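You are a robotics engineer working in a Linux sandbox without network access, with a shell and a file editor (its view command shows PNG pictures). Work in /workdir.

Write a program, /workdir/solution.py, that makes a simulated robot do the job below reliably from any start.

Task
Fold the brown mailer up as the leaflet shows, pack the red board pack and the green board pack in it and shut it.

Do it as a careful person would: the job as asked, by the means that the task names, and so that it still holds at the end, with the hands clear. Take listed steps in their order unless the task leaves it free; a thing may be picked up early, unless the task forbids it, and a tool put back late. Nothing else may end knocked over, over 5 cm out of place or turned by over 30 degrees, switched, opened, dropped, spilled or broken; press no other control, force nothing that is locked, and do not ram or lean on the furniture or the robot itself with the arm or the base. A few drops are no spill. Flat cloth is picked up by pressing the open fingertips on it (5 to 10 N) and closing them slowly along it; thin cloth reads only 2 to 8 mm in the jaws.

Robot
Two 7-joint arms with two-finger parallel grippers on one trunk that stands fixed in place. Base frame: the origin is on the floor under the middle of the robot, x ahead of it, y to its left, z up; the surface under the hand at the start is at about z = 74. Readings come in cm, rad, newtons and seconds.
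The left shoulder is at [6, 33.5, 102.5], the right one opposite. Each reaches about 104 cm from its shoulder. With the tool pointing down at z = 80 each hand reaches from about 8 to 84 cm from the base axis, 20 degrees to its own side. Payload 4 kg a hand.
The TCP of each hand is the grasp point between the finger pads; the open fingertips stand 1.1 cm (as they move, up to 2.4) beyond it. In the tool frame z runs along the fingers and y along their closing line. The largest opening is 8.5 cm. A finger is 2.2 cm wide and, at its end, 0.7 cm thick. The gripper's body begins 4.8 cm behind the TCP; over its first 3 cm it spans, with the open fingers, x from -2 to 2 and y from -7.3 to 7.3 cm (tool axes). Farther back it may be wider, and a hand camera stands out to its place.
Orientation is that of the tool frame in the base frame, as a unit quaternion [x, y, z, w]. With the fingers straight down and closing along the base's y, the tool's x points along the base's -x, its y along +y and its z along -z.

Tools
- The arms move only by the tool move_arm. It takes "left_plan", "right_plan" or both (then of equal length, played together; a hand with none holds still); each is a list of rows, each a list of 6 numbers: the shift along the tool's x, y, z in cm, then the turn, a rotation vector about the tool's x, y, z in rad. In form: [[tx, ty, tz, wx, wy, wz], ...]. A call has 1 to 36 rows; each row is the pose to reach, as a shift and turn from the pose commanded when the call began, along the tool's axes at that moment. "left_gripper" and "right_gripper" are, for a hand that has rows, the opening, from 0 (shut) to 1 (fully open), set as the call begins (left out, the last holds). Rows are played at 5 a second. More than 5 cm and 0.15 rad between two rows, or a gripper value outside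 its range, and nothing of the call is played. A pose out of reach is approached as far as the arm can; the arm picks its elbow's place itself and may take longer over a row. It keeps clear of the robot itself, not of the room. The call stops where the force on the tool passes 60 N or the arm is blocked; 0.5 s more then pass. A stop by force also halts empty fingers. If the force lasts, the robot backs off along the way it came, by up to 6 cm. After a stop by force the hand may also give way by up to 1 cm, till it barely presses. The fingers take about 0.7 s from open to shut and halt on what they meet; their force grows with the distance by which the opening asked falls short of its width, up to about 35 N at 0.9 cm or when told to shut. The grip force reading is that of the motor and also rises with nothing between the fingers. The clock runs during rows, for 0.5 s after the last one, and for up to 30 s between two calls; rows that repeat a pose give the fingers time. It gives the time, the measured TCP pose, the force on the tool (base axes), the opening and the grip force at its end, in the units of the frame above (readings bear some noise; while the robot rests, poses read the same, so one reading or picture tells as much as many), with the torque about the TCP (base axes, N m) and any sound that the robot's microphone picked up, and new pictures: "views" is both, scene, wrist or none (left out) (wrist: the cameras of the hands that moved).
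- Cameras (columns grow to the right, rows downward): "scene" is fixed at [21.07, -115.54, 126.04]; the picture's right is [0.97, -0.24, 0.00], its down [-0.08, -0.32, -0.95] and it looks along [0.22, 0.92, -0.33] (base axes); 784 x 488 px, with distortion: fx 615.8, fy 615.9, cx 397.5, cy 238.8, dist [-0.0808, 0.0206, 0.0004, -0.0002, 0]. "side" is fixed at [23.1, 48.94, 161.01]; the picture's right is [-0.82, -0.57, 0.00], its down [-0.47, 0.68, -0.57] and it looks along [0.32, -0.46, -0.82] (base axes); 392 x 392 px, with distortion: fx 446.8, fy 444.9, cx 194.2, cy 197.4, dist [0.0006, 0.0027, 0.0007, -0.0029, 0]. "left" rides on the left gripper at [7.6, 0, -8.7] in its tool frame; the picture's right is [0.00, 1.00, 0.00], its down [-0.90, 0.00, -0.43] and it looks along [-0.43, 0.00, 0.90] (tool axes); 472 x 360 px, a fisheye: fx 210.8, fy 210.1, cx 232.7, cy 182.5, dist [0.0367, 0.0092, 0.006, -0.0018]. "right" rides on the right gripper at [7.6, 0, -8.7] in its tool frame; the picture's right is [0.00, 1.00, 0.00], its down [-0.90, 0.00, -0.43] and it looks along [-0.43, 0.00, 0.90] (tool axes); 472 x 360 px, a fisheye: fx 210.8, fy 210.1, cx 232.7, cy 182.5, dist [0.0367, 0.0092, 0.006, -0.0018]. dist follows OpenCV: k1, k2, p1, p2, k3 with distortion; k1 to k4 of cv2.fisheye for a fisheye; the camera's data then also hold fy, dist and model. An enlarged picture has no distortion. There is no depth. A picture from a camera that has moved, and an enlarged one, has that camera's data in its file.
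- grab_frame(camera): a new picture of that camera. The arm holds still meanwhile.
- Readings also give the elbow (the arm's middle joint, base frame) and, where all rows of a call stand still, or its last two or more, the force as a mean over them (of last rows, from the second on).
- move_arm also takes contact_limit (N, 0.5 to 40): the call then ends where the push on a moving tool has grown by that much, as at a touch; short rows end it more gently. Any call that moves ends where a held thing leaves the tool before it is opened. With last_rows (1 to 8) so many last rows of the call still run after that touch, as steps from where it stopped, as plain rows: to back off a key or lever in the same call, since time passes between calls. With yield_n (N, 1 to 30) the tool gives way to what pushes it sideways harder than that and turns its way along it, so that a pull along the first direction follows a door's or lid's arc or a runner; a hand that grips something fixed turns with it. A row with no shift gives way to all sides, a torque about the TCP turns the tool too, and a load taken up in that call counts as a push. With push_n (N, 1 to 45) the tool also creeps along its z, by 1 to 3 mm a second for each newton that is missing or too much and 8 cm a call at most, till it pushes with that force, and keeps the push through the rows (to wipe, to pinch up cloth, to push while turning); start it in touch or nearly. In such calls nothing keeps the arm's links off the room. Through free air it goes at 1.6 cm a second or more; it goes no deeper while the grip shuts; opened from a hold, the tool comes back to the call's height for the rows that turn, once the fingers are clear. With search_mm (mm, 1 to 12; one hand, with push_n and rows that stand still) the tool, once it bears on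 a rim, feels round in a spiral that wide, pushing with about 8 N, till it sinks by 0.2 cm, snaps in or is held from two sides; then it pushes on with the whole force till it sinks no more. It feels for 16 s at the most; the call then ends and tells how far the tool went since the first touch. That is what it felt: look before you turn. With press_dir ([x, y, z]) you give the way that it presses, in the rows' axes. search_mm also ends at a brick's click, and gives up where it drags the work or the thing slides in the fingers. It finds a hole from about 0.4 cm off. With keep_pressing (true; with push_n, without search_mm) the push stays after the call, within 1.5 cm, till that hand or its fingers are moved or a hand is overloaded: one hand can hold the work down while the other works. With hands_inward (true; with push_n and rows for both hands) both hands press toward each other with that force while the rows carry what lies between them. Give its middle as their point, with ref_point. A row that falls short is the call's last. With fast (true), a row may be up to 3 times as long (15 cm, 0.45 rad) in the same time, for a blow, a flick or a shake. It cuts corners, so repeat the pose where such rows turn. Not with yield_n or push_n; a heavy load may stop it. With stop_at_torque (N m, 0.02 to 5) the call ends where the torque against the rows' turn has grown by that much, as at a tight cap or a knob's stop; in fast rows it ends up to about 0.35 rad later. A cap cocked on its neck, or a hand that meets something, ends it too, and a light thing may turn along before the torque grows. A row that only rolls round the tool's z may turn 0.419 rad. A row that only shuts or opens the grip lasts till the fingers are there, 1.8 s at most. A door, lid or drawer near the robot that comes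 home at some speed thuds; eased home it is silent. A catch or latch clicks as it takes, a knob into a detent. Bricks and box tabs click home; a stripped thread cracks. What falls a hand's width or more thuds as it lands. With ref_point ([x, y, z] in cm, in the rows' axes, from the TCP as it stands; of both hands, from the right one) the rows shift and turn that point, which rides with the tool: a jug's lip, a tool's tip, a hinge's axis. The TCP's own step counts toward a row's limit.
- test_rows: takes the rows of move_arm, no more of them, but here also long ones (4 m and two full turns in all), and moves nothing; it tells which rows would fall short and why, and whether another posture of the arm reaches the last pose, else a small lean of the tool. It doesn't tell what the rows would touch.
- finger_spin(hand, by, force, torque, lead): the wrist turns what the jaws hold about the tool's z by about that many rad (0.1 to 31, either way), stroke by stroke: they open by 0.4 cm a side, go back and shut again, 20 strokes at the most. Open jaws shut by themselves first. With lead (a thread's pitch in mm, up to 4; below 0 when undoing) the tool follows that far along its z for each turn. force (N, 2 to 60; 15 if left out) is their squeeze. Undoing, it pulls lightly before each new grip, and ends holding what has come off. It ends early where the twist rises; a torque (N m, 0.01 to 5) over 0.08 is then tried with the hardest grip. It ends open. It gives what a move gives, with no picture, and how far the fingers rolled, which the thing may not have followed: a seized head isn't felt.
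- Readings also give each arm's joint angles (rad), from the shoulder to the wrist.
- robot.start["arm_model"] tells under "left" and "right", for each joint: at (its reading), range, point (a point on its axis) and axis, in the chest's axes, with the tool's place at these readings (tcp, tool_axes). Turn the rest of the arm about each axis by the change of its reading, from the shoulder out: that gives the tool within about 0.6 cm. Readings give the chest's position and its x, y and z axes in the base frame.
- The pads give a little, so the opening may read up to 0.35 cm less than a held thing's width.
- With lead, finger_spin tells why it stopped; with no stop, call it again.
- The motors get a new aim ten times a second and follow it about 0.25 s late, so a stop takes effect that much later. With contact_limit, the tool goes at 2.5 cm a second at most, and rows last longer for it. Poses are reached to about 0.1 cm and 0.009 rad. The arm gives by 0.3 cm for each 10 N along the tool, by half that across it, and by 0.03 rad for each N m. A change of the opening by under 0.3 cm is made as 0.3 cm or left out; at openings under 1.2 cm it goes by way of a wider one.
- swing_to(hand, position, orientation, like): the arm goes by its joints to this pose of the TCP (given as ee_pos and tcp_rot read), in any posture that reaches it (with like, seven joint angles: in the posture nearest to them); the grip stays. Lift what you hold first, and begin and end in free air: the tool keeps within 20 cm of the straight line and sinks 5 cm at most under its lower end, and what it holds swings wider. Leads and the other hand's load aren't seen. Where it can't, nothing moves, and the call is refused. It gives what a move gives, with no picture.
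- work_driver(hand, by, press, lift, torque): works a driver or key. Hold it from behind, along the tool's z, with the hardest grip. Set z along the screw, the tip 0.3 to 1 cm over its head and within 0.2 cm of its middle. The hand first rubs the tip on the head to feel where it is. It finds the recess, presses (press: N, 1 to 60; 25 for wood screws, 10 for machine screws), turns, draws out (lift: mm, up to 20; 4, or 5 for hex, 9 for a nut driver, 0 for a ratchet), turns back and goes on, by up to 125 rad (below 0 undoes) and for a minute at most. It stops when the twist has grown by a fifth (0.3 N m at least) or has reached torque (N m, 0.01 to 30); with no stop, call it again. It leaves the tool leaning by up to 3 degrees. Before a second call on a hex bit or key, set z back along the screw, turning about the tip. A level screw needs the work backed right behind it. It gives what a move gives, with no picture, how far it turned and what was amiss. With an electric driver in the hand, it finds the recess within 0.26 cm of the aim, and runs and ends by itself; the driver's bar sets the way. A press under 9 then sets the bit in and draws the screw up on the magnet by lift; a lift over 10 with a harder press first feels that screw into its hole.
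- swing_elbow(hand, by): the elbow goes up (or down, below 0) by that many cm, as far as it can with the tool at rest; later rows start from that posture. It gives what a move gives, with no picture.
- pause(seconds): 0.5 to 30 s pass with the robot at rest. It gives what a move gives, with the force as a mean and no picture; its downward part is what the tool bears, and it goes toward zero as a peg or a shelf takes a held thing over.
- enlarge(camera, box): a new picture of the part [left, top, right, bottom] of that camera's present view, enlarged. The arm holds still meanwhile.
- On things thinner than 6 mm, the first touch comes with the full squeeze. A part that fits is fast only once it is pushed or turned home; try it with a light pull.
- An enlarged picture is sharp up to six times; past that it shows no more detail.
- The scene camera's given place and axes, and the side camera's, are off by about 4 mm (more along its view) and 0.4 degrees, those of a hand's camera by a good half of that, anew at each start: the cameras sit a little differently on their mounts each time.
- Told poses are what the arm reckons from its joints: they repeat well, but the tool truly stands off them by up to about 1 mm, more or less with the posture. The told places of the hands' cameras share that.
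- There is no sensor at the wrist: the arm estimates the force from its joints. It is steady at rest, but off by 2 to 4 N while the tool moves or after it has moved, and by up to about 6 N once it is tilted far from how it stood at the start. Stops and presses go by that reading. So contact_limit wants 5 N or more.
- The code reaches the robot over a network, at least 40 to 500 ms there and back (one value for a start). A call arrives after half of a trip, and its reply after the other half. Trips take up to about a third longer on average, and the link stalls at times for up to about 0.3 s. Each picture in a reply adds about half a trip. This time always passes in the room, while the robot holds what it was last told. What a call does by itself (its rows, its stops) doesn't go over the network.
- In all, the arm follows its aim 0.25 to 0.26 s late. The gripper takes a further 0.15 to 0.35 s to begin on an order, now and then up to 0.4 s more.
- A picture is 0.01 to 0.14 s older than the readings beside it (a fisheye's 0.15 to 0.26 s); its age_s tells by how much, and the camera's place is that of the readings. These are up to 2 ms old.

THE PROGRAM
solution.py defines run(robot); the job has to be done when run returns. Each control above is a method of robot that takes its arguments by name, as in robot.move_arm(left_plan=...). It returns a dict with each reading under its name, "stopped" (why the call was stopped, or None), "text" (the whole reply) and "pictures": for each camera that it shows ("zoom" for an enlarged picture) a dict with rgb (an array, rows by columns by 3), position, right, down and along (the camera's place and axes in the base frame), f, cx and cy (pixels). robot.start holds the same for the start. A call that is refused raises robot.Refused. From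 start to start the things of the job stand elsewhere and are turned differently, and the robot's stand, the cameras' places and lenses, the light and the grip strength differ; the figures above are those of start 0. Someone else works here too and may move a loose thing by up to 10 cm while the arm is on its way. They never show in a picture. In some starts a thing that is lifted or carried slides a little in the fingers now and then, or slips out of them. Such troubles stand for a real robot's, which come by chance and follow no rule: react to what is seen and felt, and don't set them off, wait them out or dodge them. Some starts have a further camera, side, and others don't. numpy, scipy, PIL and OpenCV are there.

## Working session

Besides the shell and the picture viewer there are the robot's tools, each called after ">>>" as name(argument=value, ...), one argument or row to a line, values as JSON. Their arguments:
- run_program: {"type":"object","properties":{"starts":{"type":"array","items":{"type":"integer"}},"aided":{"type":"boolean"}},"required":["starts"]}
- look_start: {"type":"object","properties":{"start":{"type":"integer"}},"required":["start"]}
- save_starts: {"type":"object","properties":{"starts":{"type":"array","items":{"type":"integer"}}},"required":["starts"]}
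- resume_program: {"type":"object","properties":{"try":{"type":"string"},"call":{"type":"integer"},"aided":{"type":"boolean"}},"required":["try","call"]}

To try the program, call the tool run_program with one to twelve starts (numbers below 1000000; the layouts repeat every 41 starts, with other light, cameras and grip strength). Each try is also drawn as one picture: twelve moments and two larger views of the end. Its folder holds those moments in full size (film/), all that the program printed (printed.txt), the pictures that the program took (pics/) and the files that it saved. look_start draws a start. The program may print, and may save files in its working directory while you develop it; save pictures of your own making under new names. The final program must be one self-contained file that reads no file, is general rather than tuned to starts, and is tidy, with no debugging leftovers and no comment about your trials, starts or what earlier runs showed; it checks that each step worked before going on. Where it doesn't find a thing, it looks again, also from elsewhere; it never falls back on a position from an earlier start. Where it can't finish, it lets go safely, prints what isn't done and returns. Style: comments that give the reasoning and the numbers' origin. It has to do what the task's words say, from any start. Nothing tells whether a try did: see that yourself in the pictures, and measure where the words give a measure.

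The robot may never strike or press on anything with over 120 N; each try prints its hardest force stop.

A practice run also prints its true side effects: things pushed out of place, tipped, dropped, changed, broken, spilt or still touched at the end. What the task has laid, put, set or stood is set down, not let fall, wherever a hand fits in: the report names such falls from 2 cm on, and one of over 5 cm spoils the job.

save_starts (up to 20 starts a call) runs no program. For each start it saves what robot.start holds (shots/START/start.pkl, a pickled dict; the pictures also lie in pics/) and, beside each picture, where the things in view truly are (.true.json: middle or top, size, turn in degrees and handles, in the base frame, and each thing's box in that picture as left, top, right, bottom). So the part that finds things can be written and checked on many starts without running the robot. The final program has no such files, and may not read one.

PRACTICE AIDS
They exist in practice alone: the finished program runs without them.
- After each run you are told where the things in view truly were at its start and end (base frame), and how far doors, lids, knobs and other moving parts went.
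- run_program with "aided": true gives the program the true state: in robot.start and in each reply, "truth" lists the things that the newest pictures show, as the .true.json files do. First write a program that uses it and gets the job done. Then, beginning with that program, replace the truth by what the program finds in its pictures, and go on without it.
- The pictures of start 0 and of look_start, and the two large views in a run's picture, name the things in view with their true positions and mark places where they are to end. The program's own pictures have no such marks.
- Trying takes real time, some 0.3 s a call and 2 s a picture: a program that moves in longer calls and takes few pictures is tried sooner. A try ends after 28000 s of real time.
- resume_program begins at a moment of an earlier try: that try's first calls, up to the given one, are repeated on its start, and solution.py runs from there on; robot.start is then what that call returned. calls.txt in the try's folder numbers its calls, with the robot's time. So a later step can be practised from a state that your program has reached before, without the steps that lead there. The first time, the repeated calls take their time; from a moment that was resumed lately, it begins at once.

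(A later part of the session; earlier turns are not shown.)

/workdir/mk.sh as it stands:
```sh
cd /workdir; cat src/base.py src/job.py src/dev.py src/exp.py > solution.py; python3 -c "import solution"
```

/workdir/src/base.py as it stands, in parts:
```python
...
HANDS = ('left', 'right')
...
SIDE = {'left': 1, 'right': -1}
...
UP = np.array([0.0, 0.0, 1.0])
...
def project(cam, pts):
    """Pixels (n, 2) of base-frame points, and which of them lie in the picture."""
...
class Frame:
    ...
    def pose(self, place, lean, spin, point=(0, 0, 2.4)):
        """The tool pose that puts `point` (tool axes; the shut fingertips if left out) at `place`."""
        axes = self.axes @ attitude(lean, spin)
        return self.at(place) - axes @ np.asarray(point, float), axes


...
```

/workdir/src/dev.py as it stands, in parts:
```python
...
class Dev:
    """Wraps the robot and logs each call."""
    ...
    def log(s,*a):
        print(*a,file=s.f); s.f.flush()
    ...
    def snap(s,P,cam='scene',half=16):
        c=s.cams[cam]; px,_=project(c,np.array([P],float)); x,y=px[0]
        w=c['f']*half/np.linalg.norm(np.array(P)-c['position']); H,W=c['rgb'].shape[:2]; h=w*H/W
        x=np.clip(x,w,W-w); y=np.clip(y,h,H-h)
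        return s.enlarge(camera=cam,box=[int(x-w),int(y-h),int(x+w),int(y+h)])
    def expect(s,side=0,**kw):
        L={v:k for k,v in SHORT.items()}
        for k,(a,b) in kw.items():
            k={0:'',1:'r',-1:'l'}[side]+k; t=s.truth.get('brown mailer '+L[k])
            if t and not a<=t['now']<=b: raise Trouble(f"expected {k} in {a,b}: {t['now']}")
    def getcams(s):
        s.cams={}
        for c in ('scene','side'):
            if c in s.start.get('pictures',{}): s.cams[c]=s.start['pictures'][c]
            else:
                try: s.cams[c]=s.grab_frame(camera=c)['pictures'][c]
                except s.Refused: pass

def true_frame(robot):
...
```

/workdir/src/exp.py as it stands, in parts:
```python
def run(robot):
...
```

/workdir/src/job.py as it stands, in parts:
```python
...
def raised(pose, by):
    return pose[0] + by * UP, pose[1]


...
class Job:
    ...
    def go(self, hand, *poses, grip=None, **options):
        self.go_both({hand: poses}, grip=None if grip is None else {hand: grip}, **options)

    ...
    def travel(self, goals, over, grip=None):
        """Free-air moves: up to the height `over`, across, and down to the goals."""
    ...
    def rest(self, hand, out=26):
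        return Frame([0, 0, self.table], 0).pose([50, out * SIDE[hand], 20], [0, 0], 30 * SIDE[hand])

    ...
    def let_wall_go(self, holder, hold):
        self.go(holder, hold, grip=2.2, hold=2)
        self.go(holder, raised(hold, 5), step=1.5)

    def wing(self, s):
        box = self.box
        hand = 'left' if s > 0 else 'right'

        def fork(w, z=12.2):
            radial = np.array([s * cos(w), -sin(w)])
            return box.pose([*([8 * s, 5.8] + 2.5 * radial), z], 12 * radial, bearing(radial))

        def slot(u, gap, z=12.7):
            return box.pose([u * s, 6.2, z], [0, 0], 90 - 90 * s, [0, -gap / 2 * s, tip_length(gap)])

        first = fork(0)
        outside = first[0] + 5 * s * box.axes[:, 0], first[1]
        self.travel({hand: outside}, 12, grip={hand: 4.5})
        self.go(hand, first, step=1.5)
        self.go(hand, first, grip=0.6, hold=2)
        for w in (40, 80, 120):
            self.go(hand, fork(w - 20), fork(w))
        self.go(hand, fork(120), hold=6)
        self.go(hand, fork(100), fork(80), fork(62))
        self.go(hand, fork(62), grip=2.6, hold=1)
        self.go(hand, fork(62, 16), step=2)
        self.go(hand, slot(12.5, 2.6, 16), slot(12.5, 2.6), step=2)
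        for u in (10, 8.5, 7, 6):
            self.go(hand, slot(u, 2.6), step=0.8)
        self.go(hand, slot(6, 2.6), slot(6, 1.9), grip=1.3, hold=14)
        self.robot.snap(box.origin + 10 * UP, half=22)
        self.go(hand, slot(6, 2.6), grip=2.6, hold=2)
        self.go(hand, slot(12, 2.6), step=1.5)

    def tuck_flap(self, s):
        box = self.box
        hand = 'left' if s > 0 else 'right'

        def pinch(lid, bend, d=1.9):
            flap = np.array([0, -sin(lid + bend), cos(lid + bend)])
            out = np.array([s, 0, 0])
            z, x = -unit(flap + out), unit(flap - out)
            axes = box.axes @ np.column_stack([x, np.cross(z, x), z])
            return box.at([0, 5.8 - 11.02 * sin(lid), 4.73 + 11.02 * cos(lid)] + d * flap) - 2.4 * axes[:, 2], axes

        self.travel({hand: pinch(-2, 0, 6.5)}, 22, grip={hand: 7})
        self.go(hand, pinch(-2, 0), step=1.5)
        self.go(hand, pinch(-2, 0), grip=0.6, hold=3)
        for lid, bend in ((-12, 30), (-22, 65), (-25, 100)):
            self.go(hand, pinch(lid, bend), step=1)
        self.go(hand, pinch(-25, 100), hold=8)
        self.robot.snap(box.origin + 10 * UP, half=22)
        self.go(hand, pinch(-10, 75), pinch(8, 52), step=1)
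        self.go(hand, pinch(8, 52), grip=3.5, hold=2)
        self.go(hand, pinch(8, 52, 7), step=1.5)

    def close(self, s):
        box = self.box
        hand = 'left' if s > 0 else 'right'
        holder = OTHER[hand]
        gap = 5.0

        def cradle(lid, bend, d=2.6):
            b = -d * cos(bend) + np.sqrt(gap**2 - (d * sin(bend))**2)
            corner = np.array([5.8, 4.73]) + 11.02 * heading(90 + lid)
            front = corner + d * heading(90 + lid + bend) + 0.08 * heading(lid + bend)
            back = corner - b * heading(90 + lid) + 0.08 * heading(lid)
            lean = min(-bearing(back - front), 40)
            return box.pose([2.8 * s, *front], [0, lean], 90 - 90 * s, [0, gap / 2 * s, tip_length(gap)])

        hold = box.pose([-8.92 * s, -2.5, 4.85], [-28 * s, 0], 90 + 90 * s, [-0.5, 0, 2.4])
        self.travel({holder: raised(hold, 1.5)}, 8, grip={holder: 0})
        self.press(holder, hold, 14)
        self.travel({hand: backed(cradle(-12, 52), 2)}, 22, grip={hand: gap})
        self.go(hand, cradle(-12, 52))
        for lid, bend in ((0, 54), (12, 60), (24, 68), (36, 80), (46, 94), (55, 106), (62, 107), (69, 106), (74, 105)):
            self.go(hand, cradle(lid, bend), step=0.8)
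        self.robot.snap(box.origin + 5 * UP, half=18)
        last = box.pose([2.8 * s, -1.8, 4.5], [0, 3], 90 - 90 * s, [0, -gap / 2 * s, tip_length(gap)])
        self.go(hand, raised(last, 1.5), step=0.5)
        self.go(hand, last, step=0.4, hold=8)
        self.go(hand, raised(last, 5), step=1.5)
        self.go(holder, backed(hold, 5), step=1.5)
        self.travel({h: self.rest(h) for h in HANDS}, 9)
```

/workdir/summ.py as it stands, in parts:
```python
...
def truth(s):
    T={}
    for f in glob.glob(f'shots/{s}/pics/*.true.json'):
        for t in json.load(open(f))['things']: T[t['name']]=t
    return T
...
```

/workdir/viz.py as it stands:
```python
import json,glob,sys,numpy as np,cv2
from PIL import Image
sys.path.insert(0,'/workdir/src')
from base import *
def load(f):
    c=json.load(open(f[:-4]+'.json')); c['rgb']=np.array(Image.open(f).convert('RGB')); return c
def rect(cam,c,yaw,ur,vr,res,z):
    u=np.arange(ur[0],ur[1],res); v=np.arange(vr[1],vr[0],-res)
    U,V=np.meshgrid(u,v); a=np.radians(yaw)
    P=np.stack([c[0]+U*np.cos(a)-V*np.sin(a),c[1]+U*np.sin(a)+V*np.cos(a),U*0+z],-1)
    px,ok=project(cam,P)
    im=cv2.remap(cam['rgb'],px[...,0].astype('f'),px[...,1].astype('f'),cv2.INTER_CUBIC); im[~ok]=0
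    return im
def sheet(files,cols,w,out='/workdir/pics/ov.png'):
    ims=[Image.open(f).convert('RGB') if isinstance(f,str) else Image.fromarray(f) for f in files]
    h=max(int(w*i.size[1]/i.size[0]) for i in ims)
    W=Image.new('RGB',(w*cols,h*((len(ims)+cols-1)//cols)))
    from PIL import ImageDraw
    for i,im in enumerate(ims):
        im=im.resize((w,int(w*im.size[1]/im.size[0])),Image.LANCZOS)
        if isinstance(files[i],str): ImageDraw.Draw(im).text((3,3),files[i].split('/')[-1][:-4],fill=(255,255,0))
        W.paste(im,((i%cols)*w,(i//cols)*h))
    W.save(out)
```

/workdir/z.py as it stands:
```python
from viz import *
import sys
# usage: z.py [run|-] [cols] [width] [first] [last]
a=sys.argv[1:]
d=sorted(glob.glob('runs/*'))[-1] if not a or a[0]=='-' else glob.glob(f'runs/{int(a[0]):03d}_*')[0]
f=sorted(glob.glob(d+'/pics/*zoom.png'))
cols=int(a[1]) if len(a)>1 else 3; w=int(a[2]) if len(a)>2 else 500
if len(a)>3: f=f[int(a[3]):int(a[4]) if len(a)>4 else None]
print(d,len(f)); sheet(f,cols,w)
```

```bash
cd /workdir; ./lg - | grep -v '^[0-9]* $'; python3 z.py - 2 600
```

```text
0 star  L:o0.0 R:o2.5 [50.5,-1.0] y89 lbe90 lfe90 rbe90 lo89 lt89 li90 ro89 rt89 ri90 
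3 PACK L:o7.53 rfe90 
5 L:f[3,1,-1]o4.99 
6 F91 B89 
7 L:f[0,0,1] 
8 L:o5.58 
9 L:f[0,0,-2] 
11 R:o7.57 
13 R:o4.99 
14 R:f[0,-1,-3] 
15 R:f[0,0,0] 
16 R:o5.58 
19 HOLD_W R:o2.46 
21 R:o0.62 [50.5,-1.1] y89 
22 WING L:o4.56 
24 L:o0.66 
25 L3 rw28 
26 rw74 
27 L-2 T-2 rw117 
29 rw64 
30 L:o2.65 
33 rw75 
34 L-0 rw108 
35 rw137 
36 L:f[0,1,1] L-2 T0 rw146 
37 L:o1.29 rw161 
39 L:o2.61 rw146 
40 rw93 
41 R:o2.22 
43 L:f[1,-2,0] 
44 HOLD_W L:o2.26 
46 L:o0.62 
47 WING R:o4.52 
48 R:f[0,-3,-1] 
49 R:o0.66 
50 [50.4,-1.1] y89 L3 lw29 
51 [50.4,-1.0] y89 lw73 
52 R:f[-1,-2,2] L-1 lw114 
54 R:f[0,2,0]o0.59 lw63 
55 R:o2.61 
58 R:f[0,-3,1] lw74 
59 lw105 
60 lw134 
61 lw144 
62 L:f[1,1,-1] R:o1.36 lw159 
64 R:f[-1,0,-1]o2.65 lw143 
65 T2 lw92 
66 TUCK_F R:o6.98 
67 R:f[-4,0,-1] 
68 R:f[-2,-1,2] 
69 R:o0.51 T0 
70 R:o0.7 L-8 T17 
71 R:f[1,-2,4]o0.59 B87 L-15 T54 
72 R:f[0,1,5]o0.51 T92 
75 B90 L5 T54 
76 R:f[-1,1,2]o3.51 L0 T51 
77 R:f[-4,1,2] 
78 L:o2.22 
80 R:f[0,-2,-1] 
runs/036_start0 4
```

View /workdir/pics/ov.png

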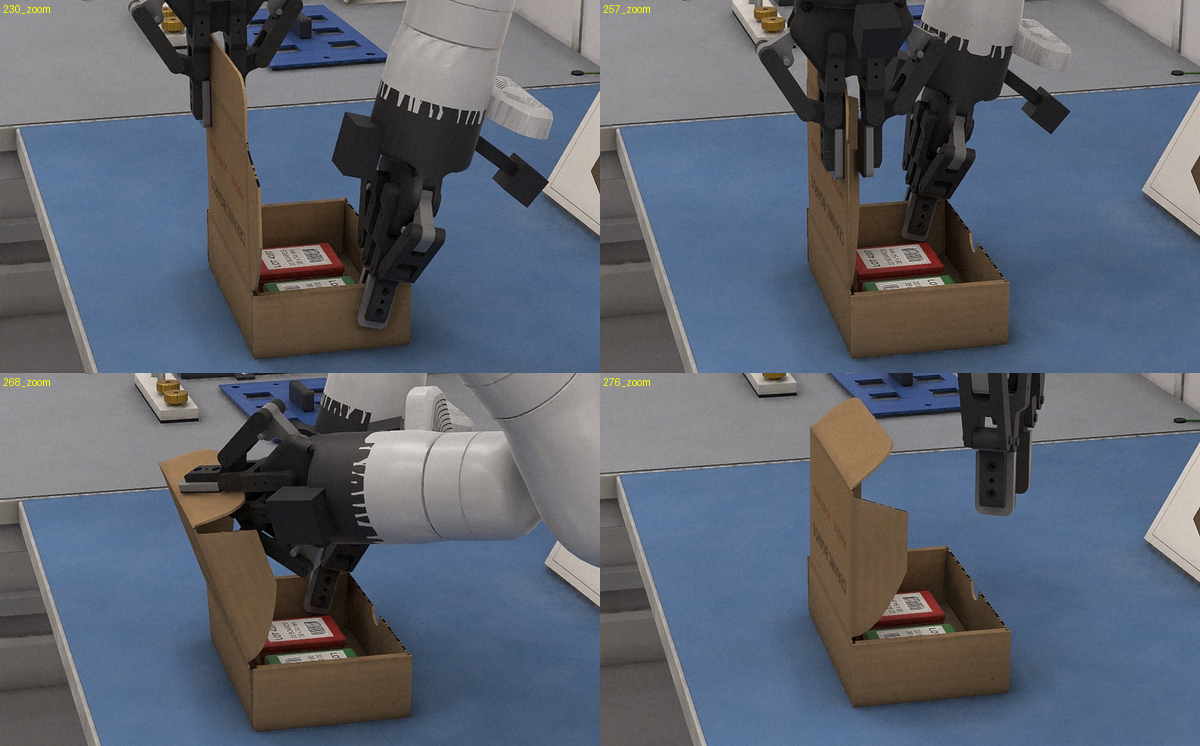

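```bash
cd /workdir; cp src/job.py src/job_lid.bak; python3 - <<'E'
open('src/exp.py','w').write('''def run(robot):
    robot=Dev(robot); robot.getcams()
    J=Job(robot)
    def step(name,*a):
        robot.tag=name[:6]; J.box=true_frame(robot); return getattr(J,name)(*a)
    try:
        step('close',1)
        robot.pause(seconds=10)
    except Trouble as e: robot.log('TROUBLE',e)
    robot.snap(J.box.origin+8*UP,half=22)
''')
E
sh mk.sh
```

```text
(no output)
```

>>> resume_program(
  try="036_start0",
  call=227,
  aided=true,
)

```text
start 0: the program ran to its end; ended at 591 s after 24 calls; force stops 0; side effects: none; picture: runs/037_start0/film.png
truly, at the start (base frame, cm): brown mailer middle [47.8, -4.2, 74.1], turned -96.0 degrees; red board pack middle [43.7, 27.6, 75.0], turned 54.0 degrees; brown mailer inside top [48.2, -4.2, 74.2], turned -96.0 degrees; green board pack middle [41.0, -28.1, 75.0], turned -8.0 degrees; brown mailer right inner wall middle [46.0, -20.4, 74.1], turned to 0.0 degrees (shut 90.0, open 0.0); brown mailer right wall top middle [46.3, -17.9, 74.1], turned to 0.0 degrees (shut 90.0, open 0.0); brown mailer right outer wall middle [46.6, -15.3, 74.1], turned to -0.0 degrees (shut 90.0, open 0.0); brown mailer right back ear middle [54.4, -16.0, 74.1], turned to 0.0 degrees (shut 90.0, open 0.0); brown mailer right front ear middle [38.9, -14.3, 74.1], turned to -0.0 degrees (shut 90.0, open 0.0); brown mailer right lid wing middle [62.7, -15.6, 74.1], turned to 0.0 degrees (shut 90.0, open 0.0); brown mailer back wall middle [55.7, -5.0, 74.1], turned to -0.0 degrees (shut 90.0, open 0.0); brown mailer left inner wall middle [49.6, 12.0, 74.1], turned to 0.0 degrees (shut 90.0, open 0.0); brown mailer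 left front ear middle [41.3, 7.6, 74.1], turned to -0.0 degrees (shut 90.0, open 0.0); brown mailer left wall top middle [49.3, 9.5, 74.1], turned to 0.0 degrees (shut 90.0, open 0.0); brown mailer left outer wall middle [49.0, 7.0, 74.1], turned to -0.0 degrees (shut 90.0, open 0.0); brown mailer front wall middle [40.0, -3.3, 74.1], turned to 0.0 degrees (shut 90.0, open 0.0)
truly, at the end (base frame, cm): brown mailer middle [51.0, -0.9, 74.1], turned 86.0 degrees; red board pack middle [51.2, 4.7, 75.2], turned 88.0 degrees; green board pack middle [50.8, -2.7, 75.2], turned -94.0 degrees; brown mailer left wall top middle [50.5, -9.5, 78.8], turned to 90.0 degrees (shut 90.0, open 0.0); brown mailer left lid wing middle [51.0, -8.9, 78.6], turned to 92.5 degrees (shut 90.0, open 0.0); brown mailer right wall top middle [51.6, 7.7, 78.8], turned to 90.9 degrees (shut 90.0, open 0.0); brown mailer left outer wall middle [50.5, -9.7, 76.5], turned to 89.4 degrees (shut 90.0, open 0.0); brown mailer left inner wall middle [50.5, -9.3, 76.5], turned to 89.6 degrees (shut 90.0, open 0.0); brown mailer right lid wing middle [52.1, 6.9, 78.6], turned to 94.6 degrees (shut 90.0, open 0.0); brown mailer right outer wall middle [51.6, 7.9, 76.5], turned to 89.5 degrees (shut 90.0, open 0.0); brown mailer lid middle [50.9, -0.9, 80.2], turned to 73.6 degrees (shut 90.0, open 0.0); brown mailer tuck flap middle [56.3, -1.2, 79.6], turned to 100.5 degrees (shut 90.0, open 0.0); brown mailer front wall middle [56.7, -1.3, 76.4], turned to 89.4 degrees (shut 90.0, open 0.0); brown mailer back wall middle [45.5, -0.5, 76.4], turned to 91.5 degrees (shut 90.0, open 0.0); green hose plug middle [61.2, -56.6, 74.7], turned 0.0 degrees; red hose plug middle [65.4, -58.1, 74.7], turned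 0.0 degrees
truly, parts that move: brown mailer right inner wall turns from 90 (shut) to 0 (open) degrees: 0 at the start, 0 to 90.2 on the way, 89.4 at the end; brown mailer right wall top turns from 90 (shut) to 0 (open) degrees: 0 at the start, 0 to 91 on the way, 90.9 at the end; brown mailer right outer wall turns from 90 (shut) to 0 (open) degrees: -0 at the start, -0 to 89.5 on the way, 89.5 at the end; brown mailer right back ear turns from 90 (shut) to 0 (open) degrees: 0 at the start, 0 to 0 on the way, 0 at the end; brown mailer right front ear turns from 90 (shut) to 0 (open) degrees: -0 at the start, -0 to -0 on the way, -0 at the end; brown mailer right lid wing turns from 90 (shut) to 0 (open) degrees: 0 at the start, -1.1 to 164.1 on the way, 94.6 at the end; brown mailer back wall turns from 90 (shut) to 0 (open) degrees: -0 at the start, -0 to 91.7 on the way, 91.5 at the end; brown mailer left inner wall turns from 90 (shut) to 0 (open) degrees: 0 at the start, 0 to 90.4 on the way, 89.6 at the end
```

```bash
cd /workdir; ./lg - | grep -v '^[0-9]* $'
```

```text
0 star  L:o2.22 R:o3.51 [50.6,-1.1] y89 F90 B90 T51 lo89 lt90 li90 ro90 rt91 ri90 lw92 rw95 
3 CLOSE R:o0.0 
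4 R:f[-2,-1,4] 
5 R:f[-4,-2,15] 
6 L:o5.03 
9 B92 L9 T59 
10 L:f[0,0,3] L19 T72 
11 L32 T82 
12 L43 T95 
13 L52 T107 
14 L59 
15 L:f[3,0,2]o5.11 L67 
16 B90 L72 
18 L:f[-8,2,7]o5.19 [51.0,-0.9] y86 B92 L74 T101 
19 L:f[-10,5,28]o5.34 R:f[-2,-1,12] 
20 L:f[0,-2,-1]o5.03 
21 R:f[-2,0,-1] 
23 paus 
```

```bash
cd /workdir; python3 z.py - 2 600; python3 - <<'E'
import json
for r in ('036','037'):
  last=None
  for l in open(f'/workdir/runs/{r}_start0/truth.jsonl'):
    d=json.loads(l); x=[(t['name'][:3],t['centre'],t['yaw']) for t in d['truth'] if 'pack' in t['name']]
    if x and x!=last: print(r,d['n'],x)
    last=x or last
E
```

```text
runs/037_start0 2
036 0 [('red', [43.7, 27.6, 75.0], 54.0), ('gre', [41.0, -28.1, 75.0], -8.0)]
036 6 [('red', [50.6, 2.0, 80.6], 89.0), ('gre', [41.0, -28.1, 75.0], -8.0)]
036 7 [('red', [50.7, 2.1, 75.2], 89.0), ('gre', [41.0, -28.1, 75.0], -8.0)]
036 8 [('red', [50.6, 2.1, 75.2], 89.0), ('gre', [41.0, -28.1, 75.0], -8.0)]
036 14 [('red', [50.6, 2.1, 75.2], 89.0), ('gre', [50.5, -4.2, 80.7], -91.0)]
036 15 [('red', [50.6, 2.2, 75.2], 89.0), ('gre', [50.5, -4.1, 75.3], -91.0)]
036 16 [('red', [50.7, 2.7, 75.2], 90.0), ('gre', [50.5, -4.2, 75.2], -91.0)]
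036 21 [('red', [50.7, 2.6, 75.2], 90.0), ('gre', [50.5, -4.3, 75.2], -91.0)]
036 25 [('red', [50.7, 2.6, 75.2], 89.0), ('gre', [50.5, -4.3, 75.2], -91.0)]
036 27 [('red', [50.7, 2.5, 75.2], 89.0), ('gre', [50.5, -4.3, 75.2], -91.0)]
036 30 [('red', [50.7, 2.6, 75.2], 89.0), ('gre', [50.5, -4.3, 75.2], -91.0)]
036 35 [('red', [50.7, 2.5, 75.2], 90.0), ('gre', [50.5, -4.3, 75.2], -91.0)]
036 46 [('red', [50.7, 2.6, 75.2], 90.0), ('gre', [50.6, -4.2, 75.2], -91.0)]
036 50 [('red', [50.7, 2.6, 75.2], 90.0), ('gre', [50.5, -4.2, 75.2], -91.0)]
036 51 [('red', [50.7, 2.7, 75.2], 90.0), ('gre', [50.5, -4.2, 75.2], -91.0)]
036 52 [('red', [50.7, 2.7, 75.2], 90.0), ('gre', [50.5, -4.1, 75.2], -91.0)]
036 60 [('red', [50.7, 2.7, 75.2], 89.0), ('gre', [50.5, -4.1, 75.2], -91.0)]
036 70 [('red', [50.6, 2.7, 75.2], 89.0), ('gre', [50.5, -4.1, 75.2], -91.0)]
036 75 [('red', [50.6, 2.6, 75.2], 89.0), ('gre', [50.5, -4.2, 75.2], -91.0)]
037 0 [('red', [50.5, 4.5, 75.2], 90.0), ('gre', [50.4, -2.8, 75.2], -91.0)]
037 18 [('red', [51.2, 4.7, 75.2], 88.0), ('gre', [50.7, -2.7, 75.2], -94.0)]
037 19 [('red', [51.2, 4.7, 75.2], 88.0), ('gre', [50.8, -2.7, 75.2], -94.0)]
```

View /workdir/pics/ov.png

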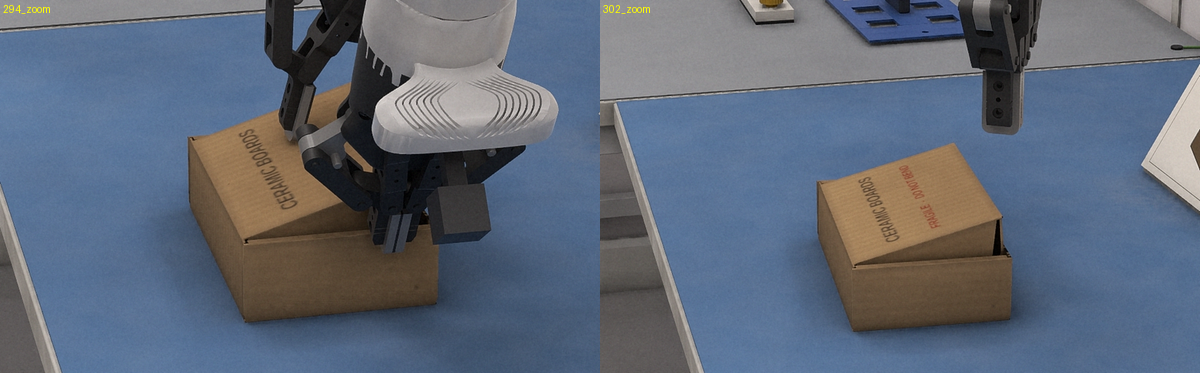

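```bash
cd /workdir; python3 - <<'E'
s=open('src/job.py').read()
s=s.replace('''        for w in (40, 80, 120):
            self.go(hand, fork(w - 20), fork(w))
        self.go(hand, fork(120), hold=6)
''','''        self.go(hand, *[fork(w) for w in range(15, 121, 15)], hold=6)
''')
s=s.replace('''        for u in (10, 8.5, 7, 6):
            self.go(hand, slot(u, 2.6), step=0.8)
''','''        self.go(hand, slot(6, 2.6), step=0.7)
''')
s=s.replace("        self.robot.snap(box.origin + 10 * UP, half=22)\n","")
s=s.replace("        self.robot.snap(box.origin + 5 * UP, half=18)\n","")
s=s.replace('''        for lid, bend in ((-12, 30), (-22, 65), (-25, 100)):
            self.go(hand, pinch(lid, bend), step=1)
        self.go(hand, pinch(-25, 100), hold=8)
''','''        self.go(hand, pinch(-12, 30), pinch(-22, 65), pinch(-25, 100), step=1, hold=10)
''')
s=s.replace('''        for lid, bend in ((0, 54), (12, 60), (24, 68), (36, 80), (46, 94), (55, 106), (62, 107), (69, 106), (74, 105)):
            self.go(hand, cradle(lid, bend), step=0.8)
''','''        self.go(hand, *[cradle(*a) for a in ((0, 54), (12, 60), (24, 68), (36, 80), (46, 94), (55, 106), (62, 107))], step=0.8)
        self.go(hand, cradle(69, 106), cradle(74, 105), step=0.5)
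''')
open('src/job.py','w').write(s)
open('src/exp.py','w').write('''def run(robot):
    robot=Dev(robot); robot.getcams()
    J=Job(robot)
    def step(name,*a):
        robot.tag=name[:6]; J.box=true_frame(robot); return getattr(J,name)(*a)
    try:
        for hand,name in (('left','red'),('right','green')):
            for k in range(3):
                t=robot.truth[name+' board pack']
                try: step('pack',hand,t['centre'],t['yaw'],SIDE[hand]); break
                except Trouble as e: robot.log('pack',e); J.go(hand,raised(J.arms.pose[hand],8),grip=7)
        h=step('hold_wall',1); step('wing',1); J.let_wall_go(*h); J.travel({h: J.rest(h) for h in HANDS}, 9)
        robot.expect(1,w=(80,110))
        h=step('hold_wall',-1); step('wing',-1); step('tuck_flap',-1); J.let_wall_go(*h); J.travel({h: J.rest(h) for h in HANDS}, 9)
        step('close',1)
        robot.pause(seconds=10)
    except Trouble as e: robot.log('TROUBLE',e)
    robot.snap(J.box.origin+3*UP,half=18)
''')
E
sh mk.sh
```

```text
(no output)
```

>>> resume_program(
  try="035_start0",
  call=147,
  aided=true,
)

```text
start 0: the program ran to its end; ended at 571 s after 78 calls; force stops 0; side effects: none; picture: runs/038_start0/film.png
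truly, at the start (base frame, cm): brown mailer middle [47.8, -4.2, 74.1], turned -96.0 degrees; red board pack middle [43.7, 27.6, 75.0], turned 54.0 degrees; brown mailer inside top [48.2, -4.2, 74.2], turned -96.0 degrees; green board pack middle [41.0, -28.1, 75.0], turned -8.0 degrees; brown mailer right inner wall middle [46.0, -20.4, 74.1], turned to 0.0 degrees (shut 90.0, open 0.0); brown mailer right wall top middle [46.3, -17.9, 74.1], turned to 0.0 degrees (shut 90.0, open 0.0); brown mailer right outer wall middle [46.6, -15.3, 74.1], turned to -0.0 degrees (shut 90.0, open 0.0); brown mailer right back ear middle [54.4, -16.0, 74.1], turned to 0.0 degrees (shut 90.0, open 0.0); brown mailer right front ear middle [38.9, -14.3, 74.1], turned to -0.0 degrees (shut 90.0, open 0.0); brown mailer right lid wing middle [62.7, -15.6, 74.1], turned to 0.0 degrees (shut 90.0, open 0.0); brown mailer back wall middle [55.7, -5.0, 74.1], turned to -0.0 degrees (shut 90.0, open 0.0); brown mailer left inner wall middle [49.6, 12.0, 74.1], turned to 0.0 degrees (shut 90.0, open 0.0); brown mailer left front ear middle [41.3, 7.6, 74.1], turned to -0.0 degrees (shut 90.0, open 0.0); brown mailer left wall top middle [49.3, 9.5, 74.1], turned to 0.0 degrees (shut 90.0, open 0.0); brown mailer left outer wall middle [49.0, 7.0, 74.1], turned to -0.0 degrees (shut 90.0, open 0.0); brown mailer front wall middle [40.0, -3.3, 74.1], turned to 0.0 degrees (shut 90.0, open 0.0)
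truly, at the end (base frame, cm): brown mailer middle [50.5, -0.9, 74.1], turned 89.0 degrees; red board pack middle [50.5, 3.1, 75.2], turned 90.0 degrees; brown mailer inside top [50.1, -0.9, 74.2], turned 89.0 degrees; green board pack middle [50.7, -3.9, 75.2], turned -91.0 degrees; brown mailer left wall top middle [50.4, -9.6, 78.8], turned to 90.1 degrees (shut 90.0, open 0.0); brown mailer right wall top middle [50.5, 7.7, 78.8], turned to 90.6 degrees (shut 90.0, open 0.0); brown mailer left outer wall middle [50.4, -9.8, 76.5], turned to 89.4 degrees (shut 90.0, open 0.0); brown mailer left inner wall middle [50.4, -9.3, 76.5], turned to 89.6 degrees (shut 90.0, open 0.0); brown mailer left lid wing middle [50.6, -8.8, 76.9], turned to 95.0 degrees (shut 90.0, open 0.0); brown mailer right outer wall middle [50.5, 7.9, 76.5], turned to 89.5 degrees (shut 90.0, open 0.0); brown mailer right inner wall middle [50.5, 7.5, 76.5], turned to 89.7 degrees (shut 90.0, open 0.0); brown mailer right lid wing middle [50.7, 7.0, 76.9], turned to 91.8 degrees (shut 90.0, open 0.0); brown mailer right front ear middle [53.7, 7.6, 76.3], turned to 89.5 degrees (shut 90.0, open 0.0); brown mailer lid middle [50.4, -0.9, 78.6], turned to 91.1 degrees (shut 90.0, open 0.0); brown mailer back wall middle [44.9, -0.9, 76.4], turned to 91.1 degrees (shut 90.0, open 0.0); brown mailer front wall middle [56.1, -1.0, 76.4], turned to 89.4 degrees (shut 90.0, open 0.0)
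truly, parts that move: brown mailer right inner wall turns from 90 (shut) to 0 (open) degrees: 0 at the start, 0 to 90.4 on the way, 89.7 at the end; brown mailer right wall top turns from 90 (shut) to 0 (open) degrees: 0 at the start, 0 to 90.6 on the way, 90.6 at the end; brown mailer right outer wall turns from 90 (shut) to 0 (open) degrees: -0 at the start, -0 to 90 on the way, 89.5 at the end; brown mailer right back ear turns from 90 (shut) to 0 (open) degrees: 0 at the start, 0 to 0 on the way, 0 at the end; brown mailer right front ear turns from 90 (shut) to 0 (open) degrees: -0 at the start, -0 to 89.5 on the way, 89.5 at the end; brown mailer right lid wing turns from 90 (shut) to 0 (open) degrees: 0 at the start, -1.1 to 160.7 on the way, 91.8 at the end; brown mailer back wall turns from 90 (shut) to 0 (open) degrees: -0 at the start, -0 to 91.5 on the way, 91.1 at the end; brown mailer left inner wall turns from 90 (shut) to 0 (open) degrees: 0 at the start, 0 to 90.4 on the way, 89.6 at the end
```

```bash
cd /workdir; ./lg - close | grep -v '^[0-9]* $'; python3 z.py - 1 700
```

```text
65 CLOSE R:o0.0 
66 R:f[-3,-1,6] 
67 R:f[-5,0,14] 
68 L:o5.03 
70 L:f[3,0,2] L60 T106 
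71 L:o5.11 L72 
72 L:o5.03 L80 T98 
73 F89 L91 T88 
74 L:f[0,0,-1] 
75 R:f[-1,-1,0] 
77 paus 
runs/038_start0 1
```

View /workdir/pics/ov.png

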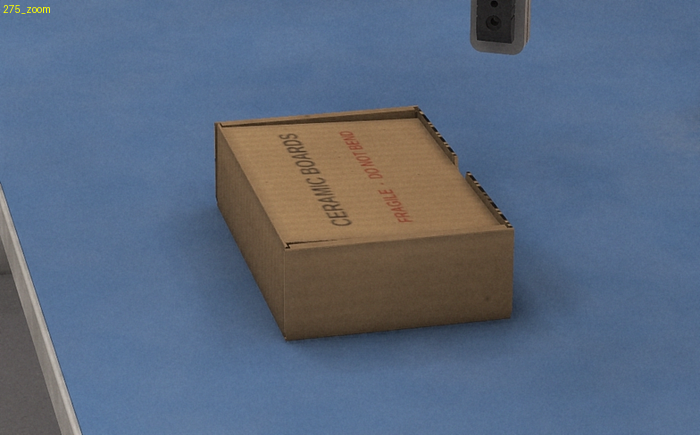

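```bash
cd /workdir; cp src/job.py src/job_whole1.bak; cat runs/038_start0/printed.txt | tail -5; python3 - <<'E'
import json
for r in ('038',):
  last=None
  for l in open(f'/workdir/runs/{r}_start0/truth.jsonl'):
    d=json.loads(l); x=[(t['name'][:3],t['centre'],t['yaw']) for t in d['truth'] if 'pack' in t['name']]
    if x and (last is None or len(x)!=len(last) or max(abs(a[1][1]-b[1][1]) for a,b in zip(x,last))>0.15): print(r,d['n'],d['tag'],x); last=x
E
python3 - <<'E'
from viz import *
sheet([f'/workdir/shots/{s}/pics/000_{c}.png' for s in (1,2,3,4) for c in ('scene','left','right')],3,470,'/workdir/pics/r.png')
E
```

```text
038 0  [('red', [43.7, 27.6, 75.0], 54.0), ('gre', [41.0, -28.1, 75.0], -8.0)]
038 6 pack [('red', [50.6, 2.1, 80.7], 89.0), ('gre', [41.0, -28.1, 75.0], -8.0)]
038 14 pack [('red', [50.6, 2.1, 75.2], 89.0), ('gre', [50.7, -4.2, 80.7], -91.0)]
038 16 pack [('red', [50.6, 2.8, 75.2], 90.0), ('gre', [50.6, -4.2, 75.2], -91.0)]
038 21 hold_w [('red', [50.6, 3.0, 75.2], 90.0), ('gre', [50.6, -4.1, 75.2], -91.0)]
038 40 hold_w [('red', [50.5, 3.1, 75.2], 91.0), ('gre', [50.6, -3.9, 75.2], -91.0)]
038 60 tuck_f [('red', [50.6, 3.3, 75.2], 91.0), ('gre', [50.7, -3.8, 75.2], -91.0)]
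038 62 tuck_f [('red', [50.5, 3.1, 75.2], 90.0), ('gre', [50.6, -3.9, 75.2], -91.0)]
```

View /workdir/pics/r.png

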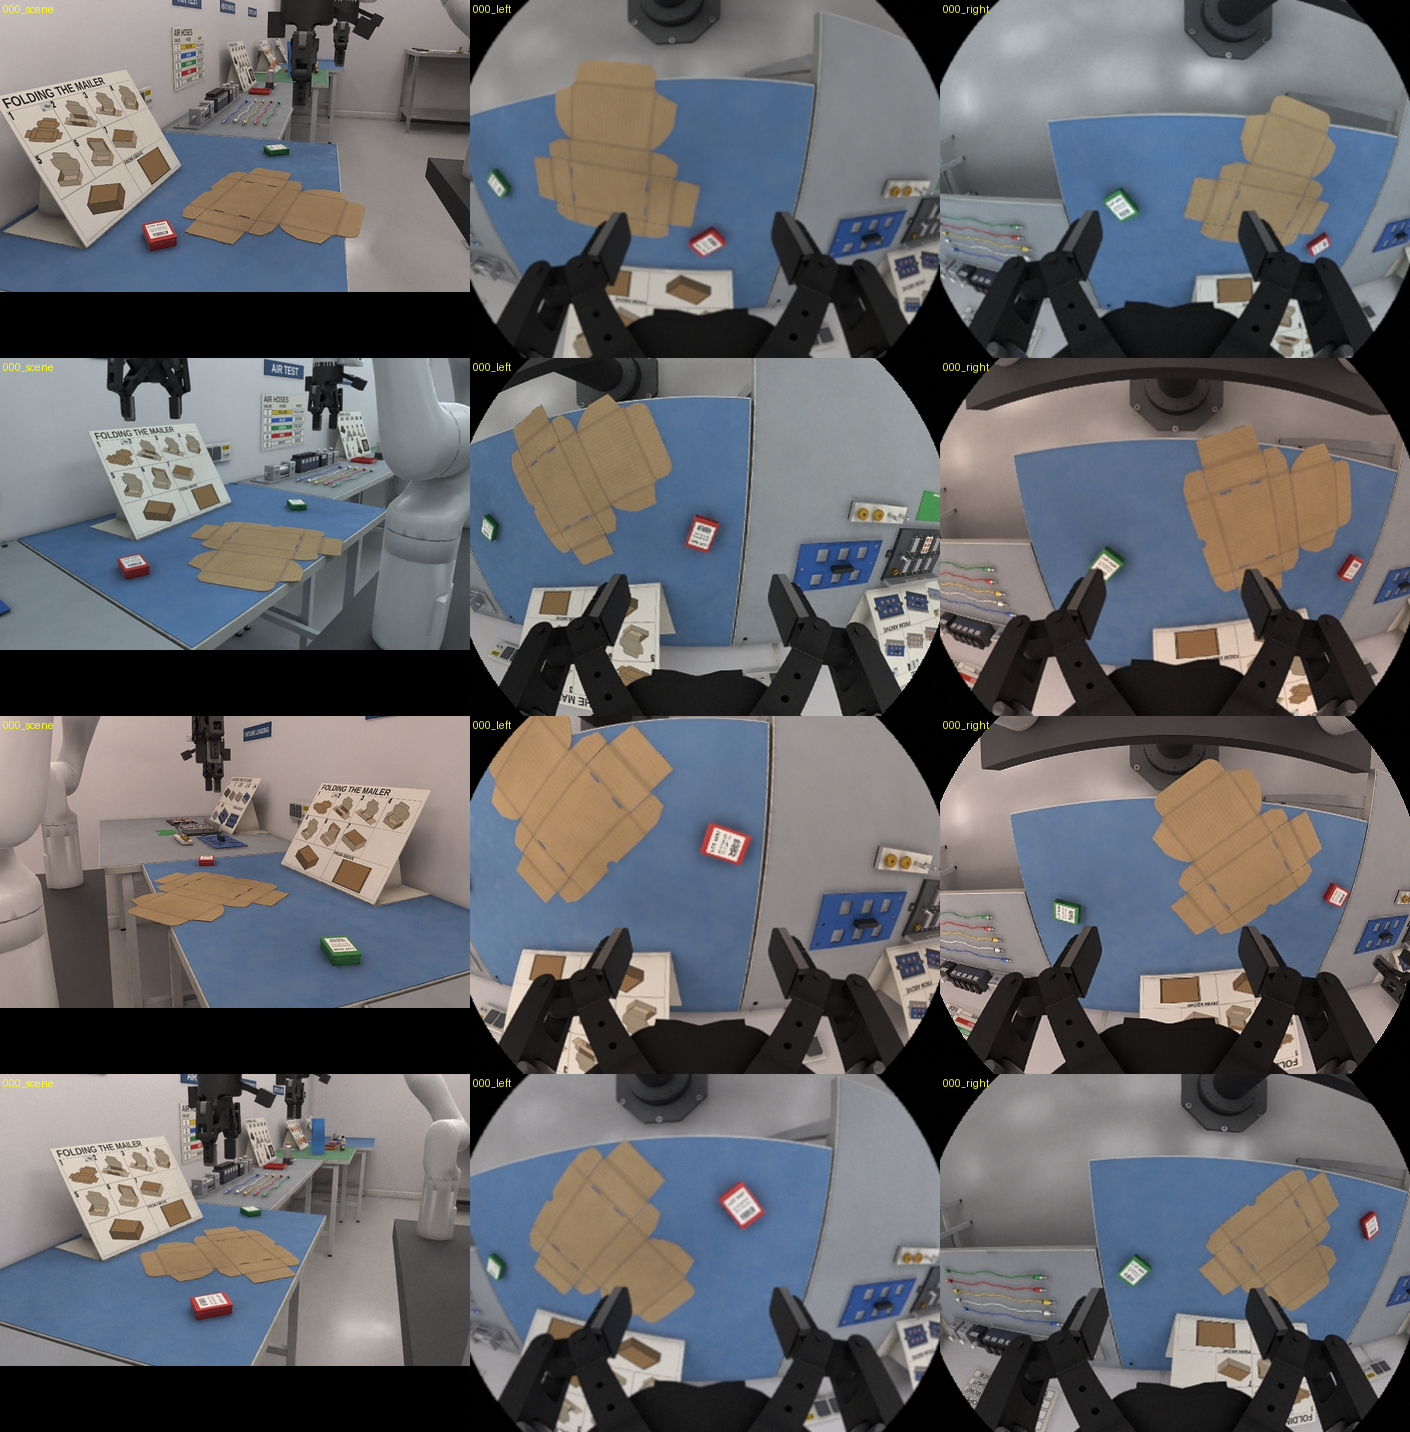

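```bash
cd /workdir
cat summ.py | head -20; cat > /tmp/col.py <<'E'
import sys; sys.path.insert(0,'/workdir')
from viz import *
from summ import truth
import pickle
out={}
for s in range(20):
    T=truth(s); st=pickle.load(open(f'/workdir/shots/{s}/start.pkl','rb'))
    m=T['brown mailer']; F=Frame([*m['centre'][:2],74],m['yaw'])
    for c,cam in st['pictures'].items():
        im=cv2.GaussianBlur(cam['rgb'].astype('f'),(0,0),0.7)+4
        a=np.log(im[...,0]/im[...,1]); b=np.log(im[...,2]/im[...,1]); g=im.max(2)
        blue=(b-a>0.3)&(b>0.1)&(g>40)
        ref=np.array([np.median(a[blue]),np.median(b[blue]),np.median(g[blue])])
        out.setdefault('mat abs',[]).append(ref)
        def at(name,P):
            px,ok=project(cam,P); px=px[ok].round().astype(int)
            if len(px)>3: out.setdefault(name,[]).append([np.median(a[px[:,1],px[:,0]])-ref[0],np.median(b[px[:,1],px[:,0]])-ref[1],np.median(g[px[:,1],px[:,0]])/ref[2]])
        at('card',F.at([[u,v,0.2] for u in range(-7,8,2) for v in range(-8,20,2)]))
        for n,sel in (('red',a>0.8),('green',(a<-0.5)&(b<-0.25))):
            if n+' board pack' not in T: continue
            px,ok=project(cam,np.array([T[n+' board pack']['centre']]))
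            if ok[0]:
                Y,X=np.indices(a.shape); k=sel&(np.hypot(X-px[0,0],Y-px[0,1])<28)
                if k.sum()>20: out.setdefault(n,[]).append([np.median(a[k])-ref[0],np.median(b[k])-ref[1],np.median(g[k])/ref[2]])
    print(s,list(st['pictures']),m['centre'],m['yaw'],[(T[n]['centre'][:2],T[n]['yaw']) for n in ('red board pack','green board pack') if n in T],st['left_ee_pos'],st['right_ee_pos'])
for k,v in out.items(): print(k,len(v),np.percentile(v,[0,10,50,90,100],axis=0).T.round(2).tolist())
print({k:v for k,v in st['pictures']['left'].items() if k!='rgb'})
E
python3 /tmp/col.py
```

```text
import json,glob,sys,pickle,numpy as np,os
def truth(s):
    T={}
    for f in glob.glob(f'shots/{s}/pics/*.true.json'):
        for t in json.load(open(f))['things']: T[t['name']]=t
    return T
if __name__=='__main__':
  names=set()
  for s in sorted(map(int,os.listdir('shots'))):
    T=truth(s); names|=set(T)
    m=T['brown mailer']; d=pickle.load(open(f'shots/{s}/start.pkl','rb'))
    print(s,m['centre'],m['size'],m['yaw'],'|',[(k[:5],T[k]['centre'][:2],T[k]['size'],T[k]['yaw']) for k in T if 'mailer' not in k],list(d['pictures'])[3:])
  print(sorted(names))
0 ['scene', 'right', 'left', 'side'] [47.8, -4.2, 74.1] -96.0 [([43.7, 27.6], 54.0), ([41.0, -28.1], -8.0)] [44.27, 12.41, 104.11] [49.71, -21.96, 97.63]
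1 ['scene', 'right', 'left', 'side'] [64.9, -6.5, 74.1] 79.0 [([77.1, 14.2], -142.0), ([62.4, -39.3], 122.0)] [52.82, 13.03, 101.71] [46.25, -28.58, 103.73]
2 ['scene', 'right', 'left', 'side'] [44.7, 13.1, 74.1] 21.0 [([55.1, 44.5], -110.0), ([52.7, -15.8], 47.0)] [45.63, 44.33, 105.3] [37.56, -2.16, 101.63]
3 ['scene', 'right', 'left', 'side'] [44.7, 15.9, 74.1] 128.0 [([48.9, 41.7], 162.0), ([53.3, -26.9], 165.0)] [50.32, 37.83, 99.11] [37.58, -1.91, 107.15]
4 ['scene', 'right', 'left', 'side'] [54.8, -3.5, 74.1] -48.0 [([50.2, 26.5], 130.0), ([63.3, -35.5], 46.0)] [50.62, 19.73, 101.24] [47.34, -26.6, 107.48]
5 ['scene', 'right', 'left', 'side'] [59.5, 0.7, 74.1] 69.0 [([63.5, 36.9], 117.0), ([63.2, -23.5], -151.0)] [41.91, 18.91, 107.66] [49.07, -23.37, 101.53]
6 ['scene', 'right', 'left', 'side'] [58.7, 3.6, 74.1] -169.0 [([64.1, 26.3], -66.0), ([66.8, -28.7], -40.0)] [50.88, 18.89, 104.01] [49.66, -22.13, 103.8]
7 ['scene', 'right', 'left', 'side'] [57.5, 12.3, 74.1] -146.0 [([69.8, 32.1], -114.0), ([46.4, -14.9], 30.0)] [55.19, 30.02, 98.37] [37.28, -5.08, 106.34]
8 ['scene', 'right', 'left', 'side'] [58.7, 16.3, 74.1] -160.0 [([55.3, 45.5], -176.0), ([59.5, -19.6], -82.0)] [48.93, 43.0, 98.77] [53.11, -11.62, 102.26]
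9 ['scene', 'right', 'left', 'side'] [60.8, 1.3, 74.1] 173.0 [([60.4, 25.9], 139.0), ([50.8, -28.3], 34.0)] [51.33, 17.83, 101.96] [48.43, -24.62, 100.95]
10 ['scene', 'right', 'left', 'side'] [50.3, -2.5, 74.1] -121.0 [([45.1, 21.5], -21.0), ([68.6, -23.5], -166.0)] [48.9, 23.79, 100.76] [47.45, -26.43, 104.73]
11 ['scene', 'right', 'left', 'side'] [51.9, -0.8, 74.1] -69.0 [([40.8, 25.9], -125.0), ([66.5, -19.2], -158.0)] [43.57, 14.74, 105.98] [48.73, -24.05, 102.86]
12 ['scene', 'right', 'left', 'side'] [60.6, -3.5, 74.1] -80.0 [([61.6, 29.8], -24.0), ([69.3, -29.8], 99.0)] [50.1, 21.05, 98.5] [47.89, -25.68, 105.11]
13 ['scene', 'right', 'left', 'side'] [61.0, 15.8, 74.1] -55.0 [([64.9, 40.4], -178.0), ([71.6, -11.9], 20.0)] [52.62, 39.66, 97.56] [47.07, -56.75, 103.55]
14 ['scene', 'right', 'left', 'side'] [68.2, 10.6, 74.1] 47.0 [([76.2, 30.7], 69.0), ([61.7, -17.2], 125.0)] [45.88, 29.09, 101.96] [53.24, -10.84, 101.3]
15 ['scene', 'right', 'left', 'side'] [56.7, -10.8, 74.1] -3.0 [([66.0, 18.8], 40.0), ([61.7, -39.3], 102.0)] [45.37, 7.35, 106.01] [55.0, -30.31, 99.47]
16 ['scene', 'right', 'left', 'side'] [56.7, 0.8, 74.1] 36.0 [([51.3, 27.6], -111.0), ([77.8, -19.8], -63.0)] [48.71, 24.05, 98.17] [50.22, -20.71, 99.13]
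17 ['scene', 'right', 'left', 'side'] [60.1, -7.0, 74.1] 160.0 [([61.8, 28.8], -81.0), ([74.7, -31.1], -132.0)] [43.16, 16.03, 108.24] [45.77, -29.36, 104.15]
18 ['scene', 'right', 'left', 'side'] [48.7, -4.5, 74.1] 59.0 [([44.8, 27.5], -95.0), ([53.4, -22.8], 98.0)] [52.25, 14.65, 103.48] [50.88, -18.96, 100.65]
19 ['scene', 'right', 'left', 'side'] [61.5, 2.2, 74.1] 102.0 [([64.9, 30.1], -136.0), ([54.9, -31.6], -113.0)] [30.78, 57.44, 105.81] [49.32, -22.96, 103.57]
mat abs 80 [[-0.35, -0.31, -0.27, -0.21, -0.11], [0.19, 0.22, 0.27, 0.33, 0.35], [110.16, 140.05, 158.15, 189.95, 232.82]]
card 80 [[0.43, 0.43, 0.44, 0.45, 0.46], [-0.56, -0.55, -0.54, -0.51, -0.51], [0.89, 0.95, 1.04, 1.16, 1.27]]
red 74 [[1.07, 1.17, 1.27, 1.32, 1.38], [-0.3, -0.27, -0.2, -0.15, -0.13], [0.54, 0.62, 0.7, 1.08, 1.31]]
green 73 [[-0.48, -0.46, -0.41, -0.31, -0.25], [-0.83, -0.74, -0.7, -0.66, -0.62], [0.4, 0.43, 0.5, 0.75, 0.94]]
{'position': array([ 23.26,  57.36, 114.56]), 'right': array([-0.0021,  1.    ,  0.    ]), 'down': array([0.903 , 0.0019, 0.4295]), 'along': array([ 4.295e-01,  9.000e-04, -9.030e-01]), 'f': 210.8, 'cx': 232.7, 'cy': 182.5, 'fy': 210.1, 'dist': array([ 0.0367,  0.0092,  0.006 , -0.0018]), 'model': 'fisheye', 'age_s': 0.226}
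```

```bash
cd /workdir; cat > src/see.py <<'E'


TABLE = 74.0
CARD = 0.16
PACK = np.array([5.0, 6.8, 2.1])
HUES = {'mat': (0, 0), 'grey': (0.27, -0.29), 'card': (0.44, -0.54), 'red': (1.15, -0.2), 'green': (-0.35, -0.68)}


class View:
    """A picture with each pixel sorted by its hue."""

    def __init__(self, cam, mat=None):
        self.cam = cam
        self.rgb = cv2.GaussianBlur(cam['rgb'].astype(np.float32), (0, 0), 0.7) + 4
        hue = np.log(self.rgb[..., [0, 2]] / self.rgb[..., 1:2])
        light = self.rgb.max(axis=2)
        blue = (hue[..., 1] - hue[..., 0] > 0.35) & (light > 60)
        self.mat = np.median(np.dstack([hue, light])[blue], axis=0) if blue.sum() > 3000 else mat
        off = np.stack([np.linalg.norm(hue - self.mat[:2] - h, axis=2) for h in HUES.values()])
        self.kind = np.where(light > 0.22 * self.mat[2], off.argmin(axis=0), -1)
        self.kind[(self.kind == 1) & (light < 0.6 * self.mat[2])] = -1
        self.signs = {}

    def sign(self, name):
        """+1 where that colour is, below 0 where another is, 0 where it is too dark to tell (the hands)."""
        if name not in self.signs:
            values = np.array([-1, -0.5, -1, -1, -1, 0], np.float32)
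            if name == 'card':
                values[3:5] = 0
            values[list(HUES).index(name)] = 1
            self.signs[name] = values[self.kind]
        return self.signs[name]

    def at(self, name, points):
        px, ok = project(self.cam, points)
        px = np.where(ok[..., None], px, 0).round().astype(int)
        return np.where(ok, self.sign(name)[px[..., 1], px[..., 0]], 0)
E
cat > /tmp/map.py <<'E'
import sys; sys.path.insert(0,'/workdir')
from viz import *
exec(open('/workdir/src/see.py').read())
from summ import truth
import pickle
ims=[]
X,Y=np.meshgrid(np.arange(110,10,-0.4),np.arange(65,-65,-0.4),indexing='ij')
P=np.dstack([X,Y,X*0+74])
for s in range(20):
    st=pickle.load(open(f'/workdir/shots/{s}/start.pkl','rb'))
    V=[View(c) for c in st['pictures'].values()]
    im=np.zeros(X.shape+(3,),np.uint8)
    cnt={n:sum((v.at(n,P+[0,0,h])>0).astype(int) for v in V) for n,h in (('mat',0),('card',0),('red',1.5),('green',1.5))}
    im[cnt['mat']>0]=(40,60,120); im[cnt['mat']>1]=(70,110,190); im[cnt['card']>1]=(190,140,90); im[cnt['red']>1]=(255,0,0); im[cnt['green']>1]=(0,255,0)
    im[::25,:,:]//=2; im[:,12::25]//=2; im[:,162]=255; im[150,:]=255
    cv2.putText(im,str(s),(3,15),0,0.5,(255,255,0)); ims.append(im)
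sheet(ims,5,325)
E
python3 /tmp/map.py
```

```text
Traceback (most recent call last):
  File "/tmp/map.py", line 11, in <module>
    V=[View(c) for c in st['pictures'].values()]
       ~~~~^^^
  File "<string>", line 19, in __init__
TypeError: 'NoneType' object is not subscriptable
```

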